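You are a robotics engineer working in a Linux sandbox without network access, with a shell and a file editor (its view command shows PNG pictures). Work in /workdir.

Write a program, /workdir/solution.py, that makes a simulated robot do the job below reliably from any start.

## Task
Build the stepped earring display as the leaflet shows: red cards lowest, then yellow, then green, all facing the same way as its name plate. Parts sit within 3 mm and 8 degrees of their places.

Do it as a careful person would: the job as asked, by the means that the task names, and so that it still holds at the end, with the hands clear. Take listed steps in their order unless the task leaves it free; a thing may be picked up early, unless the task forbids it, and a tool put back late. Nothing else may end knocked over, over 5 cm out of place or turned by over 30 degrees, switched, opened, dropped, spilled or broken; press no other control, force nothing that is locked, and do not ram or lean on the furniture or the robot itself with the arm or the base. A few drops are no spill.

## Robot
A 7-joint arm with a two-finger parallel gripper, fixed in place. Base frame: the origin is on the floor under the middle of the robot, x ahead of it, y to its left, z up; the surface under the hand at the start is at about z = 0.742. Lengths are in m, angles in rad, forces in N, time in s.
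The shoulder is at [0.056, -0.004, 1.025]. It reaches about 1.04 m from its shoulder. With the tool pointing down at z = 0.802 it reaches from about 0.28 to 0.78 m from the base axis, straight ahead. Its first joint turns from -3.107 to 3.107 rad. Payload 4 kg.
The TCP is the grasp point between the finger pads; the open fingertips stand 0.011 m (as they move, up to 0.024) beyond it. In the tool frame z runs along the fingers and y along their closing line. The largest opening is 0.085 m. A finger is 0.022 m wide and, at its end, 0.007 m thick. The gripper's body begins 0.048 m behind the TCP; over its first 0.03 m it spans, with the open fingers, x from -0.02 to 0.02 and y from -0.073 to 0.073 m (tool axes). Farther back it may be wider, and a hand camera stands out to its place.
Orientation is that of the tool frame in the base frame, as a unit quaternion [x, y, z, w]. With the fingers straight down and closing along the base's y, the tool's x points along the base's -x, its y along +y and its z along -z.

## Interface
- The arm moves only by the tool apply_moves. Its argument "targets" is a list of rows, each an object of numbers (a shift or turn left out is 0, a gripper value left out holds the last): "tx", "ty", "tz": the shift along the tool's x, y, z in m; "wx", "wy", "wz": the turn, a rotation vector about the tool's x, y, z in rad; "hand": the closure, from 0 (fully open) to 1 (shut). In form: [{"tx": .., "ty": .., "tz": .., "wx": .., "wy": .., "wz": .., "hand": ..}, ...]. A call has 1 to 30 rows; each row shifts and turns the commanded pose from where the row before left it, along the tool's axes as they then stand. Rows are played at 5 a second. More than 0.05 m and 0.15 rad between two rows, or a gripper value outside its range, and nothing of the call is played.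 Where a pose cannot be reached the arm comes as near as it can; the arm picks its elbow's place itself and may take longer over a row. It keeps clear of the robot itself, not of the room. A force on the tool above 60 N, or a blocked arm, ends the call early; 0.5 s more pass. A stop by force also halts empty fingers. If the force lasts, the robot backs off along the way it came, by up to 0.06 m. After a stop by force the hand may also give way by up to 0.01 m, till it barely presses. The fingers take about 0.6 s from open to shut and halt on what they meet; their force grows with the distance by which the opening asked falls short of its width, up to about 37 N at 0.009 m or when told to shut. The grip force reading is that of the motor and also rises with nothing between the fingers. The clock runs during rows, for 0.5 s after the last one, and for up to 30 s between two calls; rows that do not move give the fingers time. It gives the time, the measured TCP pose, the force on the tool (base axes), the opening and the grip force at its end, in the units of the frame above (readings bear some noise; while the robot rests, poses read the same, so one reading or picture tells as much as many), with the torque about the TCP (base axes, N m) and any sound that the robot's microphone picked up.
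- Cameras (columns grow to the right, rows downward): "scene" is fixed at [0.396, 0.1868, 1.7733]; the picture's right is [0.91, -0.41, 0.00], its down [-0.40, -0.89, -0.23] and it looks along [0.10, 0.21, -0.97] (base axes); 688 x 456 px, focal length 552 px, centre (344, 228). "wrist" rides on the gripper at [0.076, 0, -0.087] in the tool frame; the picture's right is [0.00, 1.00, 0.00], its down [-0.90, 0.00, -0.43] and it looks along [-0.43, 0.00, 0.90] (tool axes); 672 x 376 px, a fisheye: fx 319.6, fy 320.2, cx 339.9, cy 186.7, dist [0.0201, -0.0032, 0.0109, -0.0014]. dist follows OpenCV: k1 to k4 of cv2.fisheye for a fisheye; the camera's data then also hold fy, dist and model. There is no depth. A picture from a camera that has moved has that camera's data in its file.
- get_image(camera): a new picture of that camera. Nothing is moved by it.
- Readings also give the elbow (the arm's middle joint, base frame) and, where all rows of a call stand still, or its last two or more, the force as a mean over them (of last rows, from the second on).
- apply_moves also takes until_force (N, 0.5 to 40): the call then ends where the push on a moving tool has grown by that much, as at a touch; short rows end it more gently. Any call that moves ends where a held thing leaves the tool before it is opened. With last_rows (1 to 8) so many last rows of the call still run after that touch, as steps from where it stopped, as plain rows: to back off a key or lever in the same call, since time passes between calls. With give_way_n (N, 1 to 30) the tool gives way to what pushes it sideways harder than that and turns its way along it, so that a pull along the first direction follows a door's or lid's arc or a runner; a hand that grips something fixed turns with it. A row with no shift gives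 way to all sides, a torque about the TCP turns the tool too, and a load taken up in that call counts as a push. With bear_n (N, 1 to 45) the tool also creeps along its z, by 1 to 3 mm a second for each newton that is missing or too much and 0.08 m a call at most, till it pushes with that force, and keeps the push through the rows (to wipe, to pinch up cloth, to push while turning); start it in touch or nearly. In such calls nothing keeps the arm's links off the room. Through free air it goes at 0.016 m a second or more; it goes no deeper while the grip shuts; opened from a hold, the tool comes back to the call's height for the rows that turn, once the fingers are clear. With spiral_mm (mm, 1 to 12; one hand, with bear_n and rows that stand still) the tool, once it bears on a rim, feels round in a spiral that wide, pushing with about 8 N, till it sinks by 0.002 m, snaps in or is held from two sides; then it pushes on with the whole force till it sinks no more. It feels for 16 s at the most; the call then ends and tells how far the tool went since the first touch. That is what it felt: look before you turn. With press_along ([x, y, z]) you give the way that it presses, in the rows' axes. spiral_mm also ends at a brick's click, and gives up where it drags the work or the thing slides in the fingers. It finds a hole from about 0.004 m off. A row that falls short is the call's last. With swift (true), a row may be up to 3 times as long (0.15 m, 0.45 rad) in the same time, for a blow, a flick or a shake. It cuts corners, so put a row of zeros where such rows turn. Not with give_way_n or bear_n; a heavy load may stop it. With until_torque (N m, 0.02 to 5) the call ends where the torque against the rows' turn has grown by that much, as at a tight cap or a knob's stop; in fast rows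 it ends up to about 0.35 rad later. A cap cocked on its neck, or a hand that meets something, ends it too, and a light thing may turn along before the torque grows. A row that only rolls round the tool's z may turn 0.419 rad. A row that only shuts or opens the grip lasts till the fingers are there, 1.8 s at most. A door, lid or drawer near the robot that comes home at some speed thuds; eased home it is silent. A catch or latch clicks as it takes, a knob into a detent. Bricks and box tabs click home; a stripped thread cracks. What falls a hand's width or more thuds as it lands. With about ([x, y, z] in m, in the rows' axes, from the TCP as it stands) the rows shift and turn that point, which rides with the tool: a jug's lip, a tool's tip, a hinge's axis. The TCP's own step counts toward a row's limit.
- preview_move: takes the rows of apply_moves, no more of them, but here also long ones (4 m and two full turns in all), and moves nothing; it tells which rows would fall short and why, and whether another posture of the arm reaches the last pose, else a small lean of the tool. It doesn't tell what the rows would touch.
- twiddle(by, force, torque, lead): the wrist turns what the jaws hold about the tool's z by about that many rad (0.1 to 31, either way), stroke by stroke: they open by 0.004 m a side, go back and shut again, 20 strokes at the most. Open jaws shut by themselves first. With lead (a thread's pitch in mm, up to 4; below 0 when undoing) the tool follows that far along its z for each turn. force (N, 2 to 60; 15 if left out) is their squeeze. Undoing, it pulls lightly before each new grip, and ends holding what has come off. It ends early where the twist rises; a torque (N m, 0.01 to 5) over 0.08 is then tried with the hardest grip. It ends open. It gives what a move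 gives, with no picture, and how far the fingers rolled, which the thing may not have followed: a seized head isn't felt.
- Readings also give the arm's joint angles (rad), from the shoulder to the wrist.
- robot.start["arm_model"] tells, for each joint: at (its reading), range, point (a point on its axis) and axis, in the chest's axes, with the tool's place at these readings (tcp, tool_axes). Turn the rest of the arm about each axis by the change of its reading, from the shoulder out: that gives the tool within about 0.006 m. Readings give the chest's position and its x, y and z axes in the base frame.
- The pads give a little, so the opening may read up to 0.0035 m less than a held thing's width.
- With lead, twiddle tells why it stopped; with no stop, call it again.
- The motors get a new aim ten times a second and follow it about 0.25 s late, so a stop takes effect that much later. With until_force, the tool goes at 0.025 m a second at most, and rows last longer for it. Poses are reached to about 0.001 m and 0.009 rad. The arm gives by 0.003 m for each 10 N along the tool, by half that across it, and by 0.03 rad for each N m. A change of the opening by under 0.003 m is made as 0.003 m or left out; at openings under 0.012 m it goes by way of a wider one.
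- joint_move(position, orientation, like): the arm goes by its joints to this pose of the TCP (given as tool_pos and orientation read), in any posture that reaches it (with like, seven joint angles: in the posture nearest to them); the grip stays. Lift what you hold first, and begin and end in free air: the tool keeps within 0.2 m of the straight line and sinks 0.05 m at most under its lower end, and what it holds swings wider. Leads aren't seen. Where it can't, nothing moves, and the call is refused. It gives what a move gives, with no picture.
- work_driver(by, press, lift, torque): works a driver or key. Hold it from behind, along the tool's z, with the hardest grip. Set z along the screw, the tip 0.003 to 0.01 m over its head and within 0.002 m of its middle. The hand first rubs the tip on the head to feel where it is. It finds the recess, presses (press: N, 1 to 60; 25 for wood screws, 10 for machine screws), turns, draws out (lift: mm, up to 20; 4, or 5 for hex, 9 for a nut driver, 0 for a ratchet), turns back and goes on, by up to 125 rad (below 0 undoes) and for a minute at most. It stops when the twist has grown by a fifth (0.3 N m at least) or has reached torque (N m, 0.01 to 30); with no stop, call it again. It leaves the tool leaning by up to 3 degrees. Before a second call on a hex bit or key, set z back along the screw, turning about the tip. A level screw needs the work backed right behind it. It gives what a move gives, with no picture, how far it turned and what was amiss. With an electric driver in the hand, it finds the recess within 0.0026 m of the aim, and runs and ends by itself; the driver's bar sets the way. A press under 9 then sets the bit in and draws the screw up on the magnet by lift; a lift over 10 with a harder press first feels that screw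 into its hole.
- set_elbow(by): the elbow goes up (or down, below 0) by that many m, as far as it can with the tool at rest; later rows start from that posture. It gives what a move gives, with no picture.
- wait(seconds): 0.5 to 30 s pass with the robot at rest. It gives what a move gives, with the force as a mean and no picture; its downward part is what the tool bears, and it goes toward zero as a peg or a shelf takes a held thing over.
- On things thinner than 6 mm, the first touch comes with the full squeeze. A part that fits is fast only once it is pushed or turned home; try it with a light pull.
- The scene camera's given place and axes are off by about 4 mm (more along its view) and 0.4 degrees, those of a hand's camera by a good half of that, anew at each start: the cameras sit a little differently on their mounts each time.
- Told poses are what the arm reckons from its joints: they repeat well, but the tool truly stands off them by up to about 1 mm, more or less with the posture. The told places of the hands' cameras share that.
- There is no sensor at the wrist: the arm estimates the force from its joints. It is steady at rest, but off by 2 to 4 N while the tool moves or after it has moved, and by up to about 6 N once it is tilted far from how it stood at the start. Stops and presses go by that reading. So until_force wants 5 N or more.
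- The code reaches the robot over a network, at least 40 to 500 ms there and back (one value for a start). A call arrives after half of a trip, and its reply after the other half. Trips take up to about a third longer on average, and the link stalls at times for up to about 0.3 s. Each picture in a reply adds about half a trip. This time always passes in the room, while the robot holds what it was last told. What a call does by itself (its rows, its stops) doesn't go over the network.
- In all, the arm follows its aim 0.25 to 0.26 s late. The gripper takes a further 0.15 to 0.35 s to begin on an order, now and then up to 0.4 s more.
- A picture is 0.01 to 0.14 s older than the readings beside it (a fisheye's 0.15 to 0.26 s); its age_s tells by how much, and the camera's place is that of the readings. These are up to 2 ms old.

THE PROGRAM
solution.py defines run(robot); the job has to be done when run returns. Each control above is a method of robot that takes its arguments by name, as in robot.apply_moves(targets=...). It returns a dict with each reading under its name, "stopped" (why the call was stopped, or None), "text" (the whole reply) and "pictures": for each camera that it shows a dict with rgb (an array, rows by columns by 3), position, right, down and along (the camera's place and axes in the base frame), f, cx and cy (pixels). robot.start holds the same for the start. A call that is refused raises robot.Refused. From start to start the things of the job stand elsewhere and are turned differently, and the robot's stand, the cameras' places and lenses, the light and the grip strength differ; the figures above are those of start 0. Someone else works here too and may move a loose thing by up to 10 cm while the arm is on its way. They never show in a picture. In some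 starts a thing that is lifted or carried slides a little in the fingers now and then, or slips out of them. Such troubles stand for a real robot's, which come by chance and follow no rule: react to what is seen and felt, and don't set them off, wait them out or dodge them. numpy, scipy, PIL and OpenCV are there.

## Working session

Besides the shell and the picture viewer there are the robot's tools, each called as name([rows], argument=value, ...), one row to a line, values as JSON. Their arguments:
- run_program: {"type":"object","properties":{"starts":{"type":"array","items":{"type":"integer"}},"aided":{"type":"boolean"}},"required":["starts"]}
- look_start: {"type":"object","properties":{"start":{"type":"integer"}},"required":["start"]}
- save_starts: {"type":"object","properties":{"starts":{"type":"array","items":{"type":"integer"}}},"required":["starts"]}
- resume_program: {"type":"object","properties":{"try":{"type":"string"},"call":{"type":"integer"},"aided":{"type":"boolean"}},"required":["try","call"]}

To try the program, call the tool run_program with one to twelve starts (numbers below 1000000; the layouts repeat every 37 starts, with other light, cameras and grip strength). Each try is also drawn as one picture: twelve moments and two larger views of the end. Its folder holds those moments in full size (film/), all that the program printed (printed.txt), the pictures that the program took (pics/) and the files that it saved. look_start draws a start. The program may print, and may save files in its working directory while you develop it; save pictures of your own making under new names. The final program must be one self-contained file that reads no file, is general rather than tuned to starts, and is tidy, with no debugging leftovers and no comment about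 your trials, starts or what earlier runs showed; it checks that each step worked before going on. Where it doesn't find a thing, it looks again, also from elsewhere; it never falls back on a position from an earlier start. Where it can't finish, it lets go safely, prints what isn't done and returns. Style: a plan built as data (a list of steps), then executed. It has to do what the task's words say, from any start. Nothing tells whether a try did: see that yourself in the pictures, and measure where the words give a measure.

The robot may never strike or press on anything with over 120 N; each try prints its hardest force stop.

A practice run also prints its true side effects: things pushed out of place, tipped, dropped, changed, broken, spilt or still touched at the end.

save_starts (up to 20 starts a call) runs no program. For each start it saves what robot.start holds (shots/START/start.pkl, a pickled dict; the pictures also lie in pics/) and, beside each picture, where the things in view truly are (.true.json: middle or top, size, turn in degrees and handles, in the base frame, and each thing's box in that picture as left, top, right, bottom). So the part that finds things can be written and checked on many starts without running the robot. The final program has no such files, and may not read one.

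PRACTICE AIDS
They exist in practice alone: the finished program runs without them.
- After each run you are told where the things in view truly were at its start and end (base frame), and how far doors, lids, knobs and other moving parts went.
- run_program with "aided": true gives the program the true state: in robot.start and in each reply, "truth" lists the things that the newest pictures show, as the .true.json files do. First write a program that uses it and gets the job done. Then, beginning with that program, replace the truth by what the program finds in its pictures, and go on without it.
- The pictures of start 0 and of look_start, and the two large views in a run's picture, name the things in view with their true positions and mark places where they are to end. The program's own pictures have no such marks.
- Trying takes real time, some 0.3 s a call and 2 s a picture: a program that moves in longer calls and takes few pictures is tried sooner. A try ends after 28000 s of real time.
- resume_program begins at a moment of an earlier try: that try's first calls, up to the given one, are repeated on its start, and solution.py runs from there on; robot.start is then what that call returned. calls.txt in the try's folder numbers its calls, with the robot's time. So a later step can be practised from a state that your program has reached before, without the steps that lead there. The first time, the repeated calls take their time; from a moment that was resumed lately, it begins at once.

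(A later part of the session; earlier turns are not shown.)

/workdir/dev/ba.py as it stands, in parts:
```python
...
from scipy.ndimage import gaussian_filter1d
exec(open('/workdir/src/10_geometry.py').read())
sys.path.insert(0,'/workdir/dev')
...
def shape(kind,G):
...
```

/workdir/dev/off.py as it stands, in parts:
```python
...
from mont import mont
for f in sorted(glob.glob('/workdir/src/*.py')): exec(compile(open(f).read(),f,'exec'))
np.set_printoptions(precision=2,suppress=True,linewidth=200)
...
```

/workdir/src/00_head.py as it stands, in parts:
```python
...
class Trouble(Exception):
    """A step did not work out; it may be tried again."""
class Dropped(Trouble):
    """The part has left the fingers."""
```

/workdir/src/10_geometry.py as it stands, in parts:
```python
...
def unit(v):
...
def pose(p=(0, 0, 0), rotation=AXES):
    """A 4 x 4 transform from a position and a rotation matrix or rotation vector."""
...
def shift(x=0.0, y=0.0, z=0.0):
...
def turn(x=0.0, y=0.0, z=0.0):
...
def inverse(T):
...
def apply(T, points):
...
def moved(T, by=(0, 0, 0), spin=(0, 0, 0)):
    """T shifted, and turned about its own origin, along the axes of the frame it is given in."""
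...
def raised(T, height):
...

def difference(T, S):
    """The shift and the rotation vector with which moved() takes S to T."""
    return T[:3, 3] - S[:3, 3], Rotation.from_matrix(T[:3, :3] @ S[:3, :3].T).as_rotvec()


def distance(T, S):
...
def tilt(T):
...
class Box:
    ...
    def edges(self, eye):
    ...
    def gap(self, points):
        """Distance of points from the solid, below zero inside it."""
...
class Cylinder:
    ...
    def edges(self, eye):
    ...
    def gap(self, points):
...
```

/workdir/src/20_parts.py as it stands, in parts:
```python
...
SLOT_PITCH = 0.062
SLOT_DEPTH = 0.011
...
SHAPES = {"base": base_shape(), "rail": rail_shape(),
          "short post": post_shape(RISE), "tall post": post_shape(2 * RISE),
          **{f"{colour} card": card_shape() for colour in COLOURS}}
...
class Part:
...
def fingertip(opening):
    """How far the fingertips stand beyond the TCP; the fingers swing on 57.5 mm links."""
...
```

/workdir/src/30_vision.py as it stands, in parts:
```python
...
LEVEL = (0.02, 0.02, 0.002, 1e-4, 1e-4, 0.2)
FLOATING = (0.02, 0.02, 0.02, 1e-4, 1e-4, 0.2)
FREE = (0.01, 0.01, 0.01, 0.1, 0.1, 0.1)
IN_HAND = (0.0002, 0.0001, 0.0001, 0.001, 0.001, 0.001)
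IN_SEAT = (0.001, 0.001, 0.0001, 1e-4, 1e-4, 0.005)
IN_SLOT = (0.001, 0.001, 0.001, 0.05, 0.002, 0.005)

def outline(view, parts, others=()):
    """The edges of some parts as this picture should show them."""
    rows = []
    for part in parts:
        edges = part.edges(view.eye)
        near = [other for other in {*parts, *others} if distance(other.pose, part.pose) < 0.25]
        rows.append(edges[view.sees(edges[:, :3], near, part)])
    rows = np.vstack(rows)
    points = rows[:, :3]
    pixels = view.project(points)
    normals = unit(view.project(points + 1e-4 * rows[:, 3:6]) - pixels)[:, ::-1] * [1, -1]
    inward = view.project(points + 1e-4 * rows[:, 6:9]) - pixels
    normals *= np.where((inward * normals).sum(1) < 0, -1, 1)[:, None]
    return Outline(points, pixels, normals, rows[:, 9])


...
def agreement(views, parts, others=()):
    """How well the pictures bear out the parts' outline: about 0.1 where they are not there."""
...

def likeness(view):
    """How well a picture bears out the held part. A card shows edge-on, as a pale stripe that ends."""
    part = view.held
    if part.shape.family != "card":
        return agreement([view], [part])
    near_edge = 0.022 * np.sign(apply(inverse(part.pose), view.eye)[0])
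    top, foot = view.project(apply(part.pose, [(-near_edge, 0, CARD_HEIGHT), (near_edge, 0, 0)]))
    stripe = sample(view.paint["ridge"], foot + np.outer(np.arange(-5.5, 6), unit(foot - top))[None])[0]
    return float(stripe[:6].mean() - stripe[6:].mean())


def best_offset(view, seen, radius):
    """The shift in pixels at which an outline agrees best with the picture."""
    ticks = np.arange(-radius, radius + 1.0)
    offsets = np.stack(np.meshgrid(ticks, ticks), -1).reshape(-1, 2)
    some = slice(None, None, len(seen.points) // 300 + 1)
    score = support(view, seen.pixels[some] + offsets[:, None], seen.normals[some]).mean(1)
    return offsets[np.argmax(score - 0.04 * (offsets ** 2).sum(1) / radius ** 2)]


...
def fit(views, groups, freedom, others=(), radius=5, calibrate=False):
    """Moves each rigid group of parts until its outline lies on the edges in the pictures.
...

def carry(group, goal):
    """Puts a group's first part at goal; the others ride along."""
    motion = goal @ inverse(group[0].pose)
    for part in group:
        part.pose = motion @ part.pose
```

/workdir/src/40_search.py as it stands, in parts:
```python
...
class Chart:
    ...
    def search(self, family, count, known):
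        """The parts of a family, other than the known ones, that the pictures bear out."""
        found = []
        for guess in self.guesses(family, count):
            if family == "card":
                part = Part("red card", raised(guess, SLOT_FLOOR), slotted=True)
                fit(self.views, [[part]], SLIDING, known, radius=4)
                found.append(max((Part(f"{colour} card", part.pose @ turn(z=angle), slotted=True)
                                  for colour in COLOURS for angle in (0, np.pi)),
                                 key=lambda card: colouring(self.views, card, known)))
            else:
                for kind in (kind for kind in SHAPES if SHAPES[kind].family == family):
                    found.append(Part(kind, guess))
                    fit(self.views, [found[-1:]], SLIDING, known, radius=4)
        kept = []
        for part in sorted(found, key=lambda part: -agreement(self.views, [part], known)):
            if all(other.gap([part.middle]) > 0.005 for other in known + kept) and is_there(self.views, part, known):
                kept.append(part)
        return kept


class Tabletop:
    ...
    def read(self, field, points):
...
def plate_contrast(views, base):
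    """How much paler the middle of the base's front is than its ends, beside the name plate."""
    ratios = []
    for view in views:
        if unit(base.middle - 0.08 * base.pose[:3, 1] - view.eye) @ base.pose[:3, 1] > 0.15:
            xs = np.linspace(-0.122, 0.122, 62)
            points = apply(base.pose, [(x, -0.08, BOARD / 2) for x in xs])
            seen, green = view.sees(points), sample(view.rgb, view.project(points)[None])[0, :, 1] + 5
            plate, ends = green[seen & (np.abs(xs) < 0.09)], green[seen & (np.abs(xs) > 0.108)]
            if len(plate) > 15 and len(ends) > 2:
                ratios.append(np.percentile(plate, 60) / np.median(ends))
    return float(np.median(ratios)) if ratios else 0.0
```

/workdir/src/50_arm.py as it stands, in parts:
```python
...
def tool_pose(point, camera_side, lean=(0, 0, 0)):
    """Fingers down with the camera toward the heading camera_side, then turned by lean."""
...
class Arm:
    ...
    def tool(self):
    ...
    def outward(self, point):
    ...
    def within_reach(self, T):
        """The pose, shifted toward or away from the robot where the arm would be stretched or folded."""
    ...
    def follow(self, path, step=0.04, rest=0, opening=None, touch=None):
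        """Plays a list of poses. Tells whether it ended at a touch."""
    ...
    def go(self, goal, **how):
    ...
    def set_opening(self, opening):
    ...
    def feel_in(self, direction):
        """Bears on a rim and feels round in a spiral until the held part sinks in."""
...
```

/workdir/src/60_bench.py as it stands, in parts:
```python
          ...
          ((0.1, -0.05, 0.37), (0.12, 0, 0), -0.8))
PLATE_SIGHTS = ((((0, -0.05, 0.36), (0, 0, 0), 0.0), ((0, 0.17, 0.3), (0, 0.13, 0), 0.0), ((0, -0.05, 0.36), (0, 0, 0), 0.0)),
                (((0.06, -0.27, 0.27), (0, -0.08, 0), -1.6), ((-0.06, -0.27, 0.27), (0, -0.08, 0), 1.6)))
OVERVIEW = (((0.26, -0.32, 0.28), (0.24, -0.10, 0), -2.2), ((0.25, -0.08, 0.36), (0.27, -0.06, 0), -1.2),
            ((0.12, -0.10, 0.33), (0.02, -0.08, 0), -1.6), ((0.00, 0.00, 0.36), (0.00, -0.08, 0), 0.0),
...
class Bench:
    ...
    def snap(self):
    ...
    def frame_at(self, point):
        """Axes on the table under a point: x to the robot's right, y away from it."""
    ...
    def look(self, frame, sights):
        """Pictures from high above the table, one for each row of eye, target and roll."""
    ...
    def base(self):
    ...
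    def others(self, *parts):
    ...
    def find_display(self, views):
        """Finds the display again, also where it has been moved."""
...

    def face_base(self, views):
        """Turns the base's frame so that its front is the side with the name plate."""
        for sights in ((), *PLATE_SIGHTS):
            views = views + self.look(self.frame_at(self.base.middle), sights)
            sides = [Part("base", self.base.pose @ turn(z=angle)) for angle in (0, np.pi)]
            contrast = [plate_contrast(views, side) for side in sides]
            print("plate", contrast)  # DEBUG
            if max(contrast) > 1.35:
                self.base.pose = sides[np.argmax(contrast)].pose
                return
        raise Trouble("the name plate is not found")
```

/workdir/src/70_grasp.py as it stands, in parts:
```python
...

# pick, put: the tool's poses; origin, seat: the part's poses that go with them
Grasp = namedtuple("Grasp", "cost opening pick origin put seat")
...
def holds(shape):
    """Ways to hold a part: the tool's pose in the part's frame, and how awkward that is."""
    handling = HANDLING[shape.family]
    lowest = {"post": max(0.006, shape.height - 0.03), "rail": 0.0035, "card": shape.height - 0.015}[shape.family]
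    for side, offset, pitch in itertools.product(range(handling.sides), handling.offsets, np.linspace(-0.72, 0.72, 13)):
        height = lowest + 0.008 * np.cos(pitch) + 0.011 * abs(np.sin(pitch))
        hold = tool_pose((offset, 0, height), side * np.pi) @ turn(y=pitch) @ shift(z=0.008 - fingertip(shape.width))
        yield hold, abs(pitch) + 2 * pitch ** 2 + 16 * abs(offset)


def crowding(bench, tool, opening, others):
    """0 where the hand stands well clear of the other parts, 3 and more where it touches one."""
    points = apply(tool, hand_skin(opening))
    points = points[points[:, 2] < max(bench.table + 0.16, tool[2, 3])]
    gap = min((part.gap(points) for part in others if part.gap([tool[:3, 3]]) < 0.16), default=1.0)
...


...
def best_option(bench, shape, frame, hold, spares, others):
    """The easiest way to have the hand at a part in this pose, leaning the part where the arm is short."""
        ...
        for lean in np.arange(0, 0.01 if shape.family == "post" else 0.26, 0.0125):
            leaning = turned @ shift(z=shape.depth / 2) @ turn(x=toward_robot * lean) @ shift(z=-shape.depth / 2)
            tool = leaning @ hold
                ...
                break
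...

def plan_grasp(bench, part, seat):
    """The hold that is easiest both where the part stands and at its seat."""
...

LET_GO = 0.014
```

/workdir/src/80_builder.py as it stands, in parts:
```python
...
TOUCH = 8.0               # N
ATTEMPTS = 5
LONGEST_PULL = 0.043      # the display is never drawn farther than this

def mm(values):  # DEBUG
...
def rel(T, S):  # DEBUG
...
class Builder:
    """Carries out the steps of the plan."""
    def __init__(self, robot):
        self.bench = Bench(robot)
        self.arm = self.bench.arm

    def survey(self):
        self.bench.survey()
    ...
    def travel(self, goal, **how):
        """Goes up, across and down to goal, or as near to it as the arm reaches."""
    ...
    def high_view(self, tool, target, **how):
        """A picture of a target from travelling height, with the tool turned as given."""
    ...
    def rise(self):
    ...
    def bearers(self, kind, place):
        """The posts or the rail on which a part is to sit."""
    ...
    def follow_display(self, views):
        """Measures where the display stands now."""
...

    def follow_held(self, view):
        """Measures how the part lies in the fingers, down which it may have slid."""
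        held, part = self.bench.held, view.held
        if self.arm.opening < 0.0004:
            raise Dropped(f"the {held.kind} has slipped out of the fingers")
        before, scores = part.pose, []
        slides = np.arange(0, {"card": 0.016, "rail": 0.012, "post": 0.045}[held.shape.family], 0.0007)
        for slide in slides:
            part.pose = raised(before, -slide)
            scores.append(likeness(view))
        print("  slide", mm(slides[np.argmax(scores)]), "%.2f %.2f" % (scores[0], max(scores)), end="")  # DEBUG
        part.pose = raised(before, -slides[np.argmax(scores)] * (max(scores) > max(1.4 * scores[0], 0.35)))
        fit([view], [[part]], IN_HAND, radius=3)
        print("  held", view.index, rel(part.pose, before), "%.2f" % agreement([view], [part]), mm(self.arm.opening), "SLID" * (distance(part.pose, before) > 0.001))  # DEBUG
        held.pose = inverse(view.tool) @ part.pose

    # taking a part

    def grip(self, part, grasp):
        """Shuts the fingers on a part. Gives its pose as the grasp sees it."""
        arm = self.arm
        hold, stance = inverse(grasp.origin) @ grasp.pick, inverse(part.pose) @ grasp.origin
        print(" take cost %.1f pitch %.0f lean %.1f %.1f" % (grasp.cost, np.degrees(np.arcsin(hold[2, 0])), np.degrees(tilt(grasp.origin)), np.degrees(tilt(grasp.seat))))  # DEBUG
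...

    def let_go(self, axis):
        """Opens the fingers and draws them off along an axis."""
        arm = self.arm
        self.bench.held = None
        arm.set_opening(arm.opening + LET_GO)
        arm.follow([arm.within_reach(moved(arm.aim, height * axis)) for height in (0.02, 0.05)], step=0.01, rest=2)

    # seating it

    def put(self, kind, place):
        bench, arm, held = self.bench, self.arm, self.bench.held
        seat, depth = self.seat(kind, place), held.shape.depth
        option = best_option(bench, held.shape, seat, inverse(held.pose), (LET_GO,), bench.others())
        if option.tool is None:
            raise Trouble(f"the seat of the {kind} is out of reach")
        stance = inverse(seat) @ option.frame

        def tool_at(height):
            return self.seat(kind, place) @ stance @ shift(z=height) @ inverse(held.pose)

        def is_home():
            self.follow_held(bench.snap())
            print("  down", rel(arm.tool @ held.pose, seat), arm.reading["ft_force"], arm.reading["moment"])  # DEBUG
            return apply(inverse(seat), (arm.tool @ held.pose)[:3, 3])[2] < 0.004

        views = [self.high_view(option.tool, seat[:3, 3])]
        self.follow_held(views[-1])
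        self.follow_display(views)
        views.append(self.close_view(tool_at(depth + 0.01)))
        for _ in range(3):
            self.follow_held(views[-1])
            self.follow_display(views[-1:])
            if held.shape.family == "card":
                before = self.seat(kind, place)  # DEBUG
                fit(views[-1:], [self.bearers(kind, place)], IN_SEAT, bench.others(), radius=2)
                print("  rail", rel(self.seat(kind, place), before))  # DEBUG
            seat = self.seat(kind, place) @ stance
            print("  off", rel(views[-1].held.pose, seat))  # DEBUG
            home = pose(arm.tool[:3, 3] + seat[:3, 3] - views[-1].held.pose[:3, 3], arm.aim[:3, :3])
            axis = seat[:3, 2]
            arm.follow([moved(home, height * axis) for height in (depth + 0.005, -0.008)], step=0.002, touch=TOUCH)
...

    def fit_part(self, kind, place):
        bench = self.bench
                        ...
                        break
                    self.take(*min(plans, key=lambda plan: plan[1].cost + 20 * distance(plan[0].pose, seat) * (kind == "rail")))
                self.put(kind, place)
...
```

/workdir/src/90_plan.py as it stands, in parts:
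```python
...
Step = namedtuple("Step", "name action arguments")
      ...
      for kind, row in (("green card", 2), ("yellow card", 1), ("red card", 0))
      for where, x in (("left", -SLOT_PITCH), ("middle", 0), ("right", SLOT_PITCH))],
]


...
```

View /workdir/pics/m1.png

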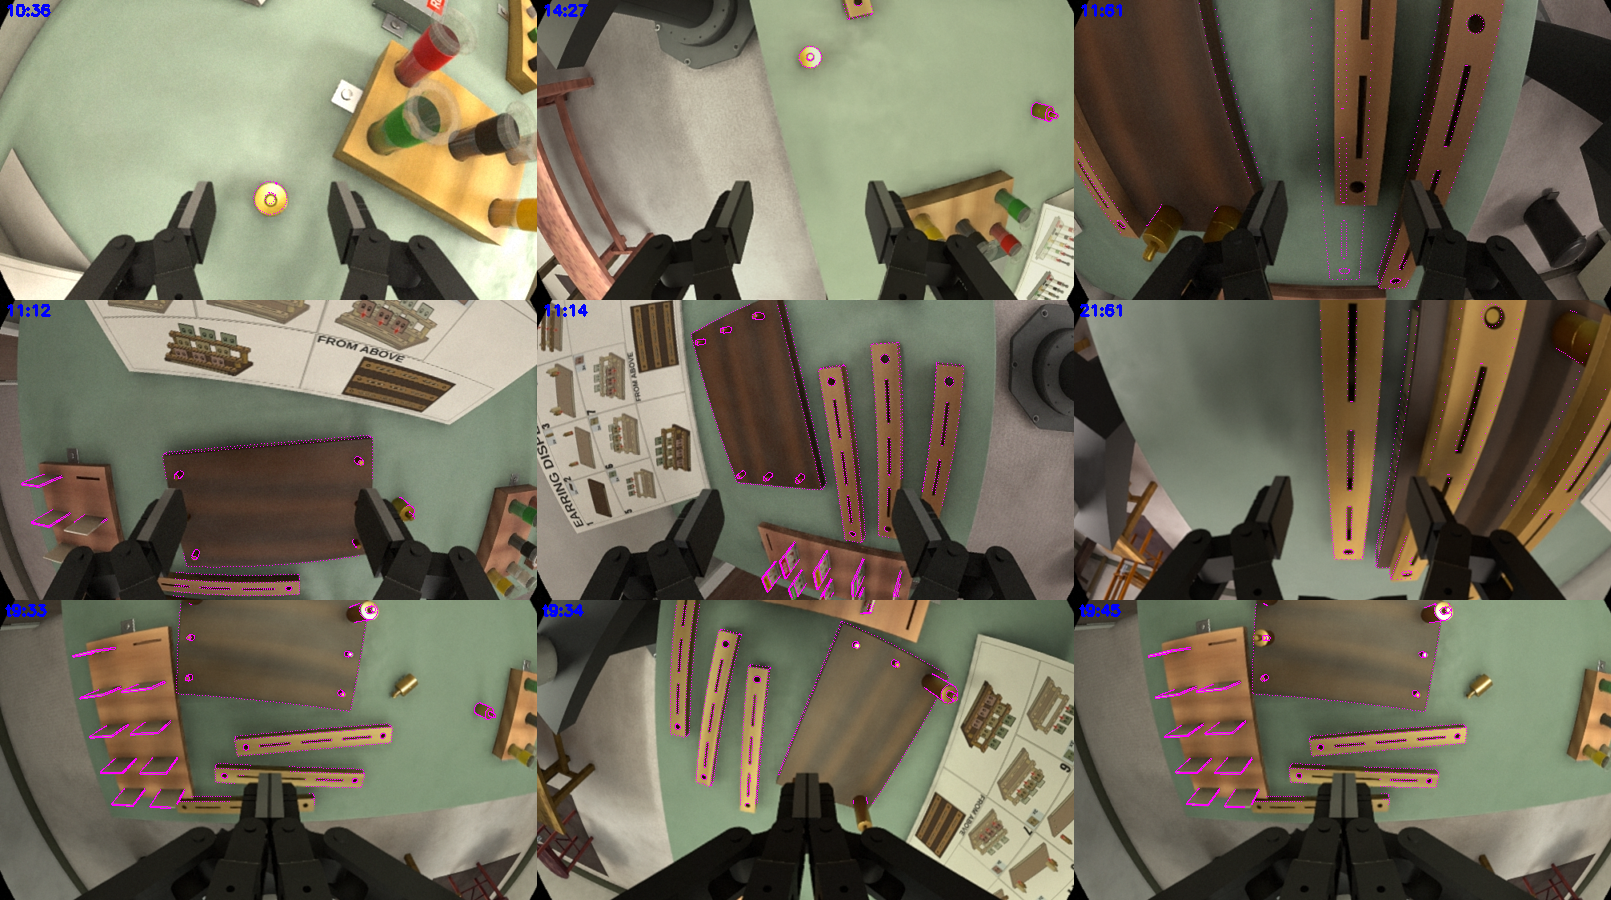

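```bash
cd /workdir && cat > dev/ed.py <<'E'
def sub(f,a,b,n=1):
    f='/workdir/src/'+f;s=open(f).read(); assert a in s,(f,a); open(f,'w').write(s.replace(a,b,n))
def between(f,a,b,new):
    f='/workdir/src/'+f;s=open(f).read(); i=s.index(a); j=s.index(b,i) if b else len(s); open(f,'w').write(s[:i]+new+s[j:])
E
python - <<'E'
exec(open('/workdir/dev/ed.py').read())
f='30_vision.py'
sub(f,'''        near = [other for other''','''        edges = edges[np.abs((unit(edges[:, :3] - view.eye) * edges[:, 3:6]).sum(1)) < 0.98]
        near = [other for other''')
between(f,'def likeness(view):','def best_offset','')
sub(f,'IN_SLOT = (0.001, 0.001, 0.001, 0.05, 0.002, 0.005)','IN_SLOT = (0.0007, 0.0003, 0.0003, 0.03, 0.001, 0.005)')
sub(f,'''def carry(group, goal):''','''def fit_in_slot(views, card, others):
    """Fits a card that is thought to be upright but may lean either way in its slot."""
    def leaning(angle):
        return Part(card.kind, leant(card.pose, angle, SLOT_DEPTH), slotted=True)

    card.pose = max(map(leaning, np.linspace(-0.12, 0.12, 13)), key=lambda part: agreement(views, [part], others)).pose
    fit(views, [[card]], IN_SLOT, others, radius=0)


def carry(group, goal):''')
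sub('10_geometry.py','def difference(T, S):','''def leant(T, angle, depth):
    """T leaning about its x in a seat of this depth."""
    return T @ shift(z=depth / 2) @ turn(x=angle) @ shift(z=-depth / 2)


def difference(T, S):''')
f='70_grasp.py'
sub(f,'turned @ shift(z=shape.depth / 2) @ turn(x=toward_robot * lean) @ shift(z=-shape.depth / 2)','leant(turned, toward_robot * lean, shape.depth)')
between(f,'    lowest = {"post"','def crowding','''    tips = {"post": [max(0.006, shape.height - 0.03)], "rail": [0.0035, 0.0085], "card": [shape.height - 0.015]}
    for side, offset, (rank, lowest), pitch in itertools.product(
            range(handling.sides), handling.offsets, enumerate(tips[shape.family]), np.linspace(-0.72, 0.72, 13)):
        height = lowest + 0.008 * np.cos(pitch) + 0.011 * abs(np.sin(pitch))
        hold = tool_pose((offset, 0, height), side * np.pi) @ turn(y=pitch) @ shift(z=0.008 - fingertip(shape.width))
        yield hold, abs(pitch) + 2 * pitch ** 2 + 16 * abs(offset) + 3 * rank


''')
sub(f,'''

LET_GO = 0.014
''','')
sub(f,'''# pick, put: the tool's''','''LET_GO = 0.014            # how much the jaws open to leave a part

# pick, put: the tool's''')
f='60_bench.py'
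between(f,'PLATE_SIGHTS =','OVERVIEW =','PLATE_SIGHTS = (((0.06, -0.27, 0.27), (0, -0.08, 0), -1.6), ((-0.06, -0.27, 0.27), (0, -0.08, 0), 1.6))\n')
between(f,'    def face_base',None,'''    def face_base(self, views):
        """Turns the base's frame so that its front is the side with the name plate.

        Only the near side shows; where that is plain wood, the plate is on the far one.
        """
        near, far = sorted((self.base.pose @ turn(z=angle) for angle in (0, np.pi)),
                           key=lambda T: -T[:3, 1] @ self.arm.outward(T[:3, 3]))
        contrast = plate_contrast(views, near)
        if contrast < 1.5:
            contrast = plate_contrast(self.look(self.frame_at(self.base.middle), PLATE_SIGHTS), near) or contrast
        print("plate", plate_contrast(views, near), contrast)  # DEBUG
        if not contrast:
            raise Trouble("the sides of the base cannot be seen")
        self.base.pose = near if contrast > 1.27 else far


''')
f='40_search.py'
sub(f,'if unit(base.middle - 0.08 * base.pose[:3, 1] - view.eye) @ base.pose[:3, 1] > 0.15:','if unit(apply(base, (0, -0.08, 0)) - view.eye) @ base[:3, 1] > 0.15:')
sub(f,'points = apply(base.pose, [(x, -0.08','points = apply(base, [(x, -0.08')
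sub(f,'''                found.append(max((Part(f"{colour} card", part.pose @ turn(z=angle), slotted=True)''','''                if 0.15 < agreement(self.views, [part], known) < 0.5:
                    fit(self.views, [[part]], LEANING, known, radius=2)
                found.append(max((Part(f"{colour} card", part.pose @ turn(z=angle), slotted=True)''')
sub('30_vision.py','FLOATING =','LEANING = (0.005, 0.005, 0.0003, 0.1, 1e-4, 0.05)\nFLOATING =')
f='80_builder.py'
between(f,'    def follow_held','    # taking a part','''    def follow_held(self, view):
        """Measures how the part lies in the fingers, down which it may have slid.

        A card shows only edge-on; how far it has slid is found by touch.
        """
        held, part = self.bench.held, view.held
        if self.arm.opening < 0.0007:
            raise Dropped(f"the {held.kind} has slipped out of the fingers")
        if held.shape.family == "card":
            return
        before, scores = part.pose, []
        slides = np.arange(0, 0.012 if held.kind == "rail" else 0.045, 0.0007)
        for slide in slides:
            part.pose = raised(before, -slide)
            scores.append(agreement([view], [part]))
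        print("  slide", mm(slides[np.argmax(scores)]), "%.2f %.2f" % (scores[0], max(scores)), end="")  # DEBUG
        part.pose = raised(before, -slides[np.argmax(scores)] * (max(scores) > max(1.4 * scores[0], 0.35)))
        fit([view], [[part]], IN_HAND, radius=3)
        print("  held", view.index, rel(part.pose, before), "%.2f" % agreement([view], [part]), mm(self.arm.opening), "SLID" * (distance(part.pose, before) > 0.001))  # DEBUG
        held.pose = inverse(view.tool) @ part.pose

''')
between(f,'    def let_go','    def fit_part','''    def let_go(self, axis):
        """Opens the fingers and draws them off along an axis. A card first settles between them."""
        arm = self.arm
        self.bench.held, width = None, arm.opening
        if width < 0.004:
            arm.set_opening(width + 0.0025)
            print("  cage", mm(arm.opening))  # DEBUG
        arm.set_opening(width + LET_GO)
        arm.follow([arm.within_reach(moved(arm.aim, height * axis)) for height in (0.02, 0.05)], step=0.01, rest=2)

    # seating it

    def press_home(self, seat):
        """Lowers the held part into its seat, feeling for the way in. Tells whether it is home."""
        arm, held = self.arm, self.bench.held
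        axis, depth = seat[:3, 2], held.shape.depth

        def height():
            print("  down", rel(arm.tool @ held.pose, seat), arm.reading["ft_force"], arm.reading["moment"])  # DEBUG
            return (inverse(seat) @ arm.tool @ held.pose)[2, 3]

        home = pose(arm.tool[:3, 3] + difference(seat, arm.tool @ held.pose)[0], arm.aim[:3, :3])
        arm.follow([moved(home, rise * axis) for rise in (depth + 0.005, -0.008)], step=0.002, touch=TOUCH)
        if abs(height() - depth) < HOME:
            arm.feel_in(-axis)
        return height() < HOME

    def sound(self, seat):
        """Sets the held card on the rail in front of its slot, to find how far it has slid."""
        arm, held = self.arm, self.bench.held
        start = arm.aim
        beside = moved(start, -0.006 * seat[:3, 1])
        if arm.follow([beside, raised(beside, -0.03)], step=0.002, touch=TOUCH):
            slide = (arm.tool @ held.pose)[2, 3] - seat[2, 3] - SLOT_DEPTH
            print("  SLID by touch", mm(slide))  # DEBUG
            held.pose, start = held.pose @ shift(z=-slide), raised(start, slide)
        arm.follow([raised(arm.aim, 0.01), arm.within_reach(start)], step=0.005, rest=2)

    def put(self, kind, place):
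        bench, arm, held = self.bench, self.arm, self.bench.held
        seat, is_card = self.seat(kind, place), held.shape.family == "card"
        option = best_option(bench, held.shape, seat, inverse(held.pose), (LET_GO,), bench.others())
        if option.tool is None:
            raise Trouble(f"the seat of the {kind} is out of reach")
        stance = inverse(seat) @ option.frame
        hover = stance @ shift(z=held.shape.depth + (0.016 if is_card else 0.01))
        view = self.high_view(option.tool, seat[:3, 3])
        self.follow_held(view)
        self.follow_display([view])
        self.travel(self.seat(kind, place) @ hover @ inverse(held.pose))
        for _ in range(3):
            view = bench.snap()
            self.follow_held(view)
            self.follow_display([view])
            if is_card:
                fit([view], [self.bearers(kind, place)], IN_SEAT, bench.others(), radius=2)
            seat = self.seat(kind, place)
            if self.press_home(seat @ stance):
                return self.let_go((seat @ stance)[:3, 2])
            arm.go(arm.within_reach(seat @ hover @ inverse(held.pose)), step=0.005, rest=2)
            if is_card:
                self.sound(seat)
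        raise Trouble(f"the {kind} does not go into its seat")

    def confirm(self, kind, place, views):
        """Whether a part of this kind is in its seat; if so it joins the display."""
        bench = self.bench
        fit(views, [bench.built], LEVEL, bench.loose)
        part = Part(kind, self.seat(kind, place), slotted=SHAPES[kind].family == "card")
        if part.slotted:
            fit(views, [self.bearers(kind, place)], IN_SEAT, [part, *bench.others()], radius=2)
            part.pose = self.seat(kind, place)
            fit_in_slot(views, part, bench.others())
        else:
            fit(views, [[part]], IN_SEAT, bench.others(), radius=3)
        nominal = bench.base.pose @ shift(*place)  # DEBUG
        print(" PLACED", views[-1].index, rel(part.pose @ shift(z=part.shape.height / 2), nominal @ shift(z=part.shape.height / 2)), "%.2f" % agreement(views, [part], bench.others()))  # DEBUG
        if agreement(views, [part], bench.others()) < 0.35:
            return False
        bench.built.append(part)
        self.fitted[place] = part
        return True

''')
sub(f,'''        self.arm = self.bench.arm
''','''        self.arm = self.bench.arm
        self.fitted = {}            # the parts of the display by their places
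''')
sub(f,'ATTEMPTS = 5\n','HOME = 0.004              # a part that stops lower than this over its seat is in\nATTEMPTS = 5\n')
sub(f,'plan[1].cost + 20 * distance(plan[0].pose, seat) * (kind == "rail")','plan[1].cost + 150 * bench.base.gap([plan[0].middle]) * (kind == "rail")')
s=open('/workdir/src/'+f).read().rstrip('\n')+'''

    def straighten(self):
        """Sets upright the cards that lean in their slots."""
        bench = self.bench
        for _ in range(ATTEMPTS):
            self.rise()
            views = bench.look(bench.frame_at(bench.base.middle), CLOSE_UP)
            bench.find_display(views)
            fit(views, [[part] for part in bench.built if part.kind == "rail"], IN_SEAT, bench.built, radius=2)
            leaning = []
            for place, card in self.fitted.items():
                if card.slotted:
                    card.pose = self.seat(card.kind, place)
                    fit_in_slot(views, card, bench.others(card))
                    leaning += [(place, card)] * (tilt(card.pose) > 0.04)
                print("CHECK", card.kind, rel(card.pose @ shift(z=card.shape.height / 2), bench.base.pose @ shift(*place) @ shift(z=card.shape.height / 2)), "%.2f" % agreement(views, [card], bench.others(card)))  # DEBUG
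            print("RESCUE leaning", len(leaning))  # DEBUG
            if not leaning:
                return
            for place, card in leaning:
                card.pose = self.seat(card.kind, place)
                grasp = plan_grasp(bench, card, card.pose)
                self.grip(card, grasp)
                self.let_go(grasp.origin[:3, 2])
        raise Trouble("some cards keep leaning")


'''
open('/workdir/src/'+f,'w').write(s)
sub('60_bench.py','OVERVIEW =','''CLOSE_UP = (((0.1, -0.12, 0.31), (0.02, 0, 0.04), -1.2), ((0, -0.02, 0.32), (0, 0, 0.04), 0.0),
            ((-0.1, -0.12, 0.31), (-0.02, 0, 0.04), 1.2))
OVERVIEW =''')
sub('90_plan.py','''("right", SLOT_PITCH))],
''','''("right", SLOT_PITCH))],
    Step("set the cards upright", Builder.straighten, ()),
''')
E
./build.sh
```

```text
(no output)
```

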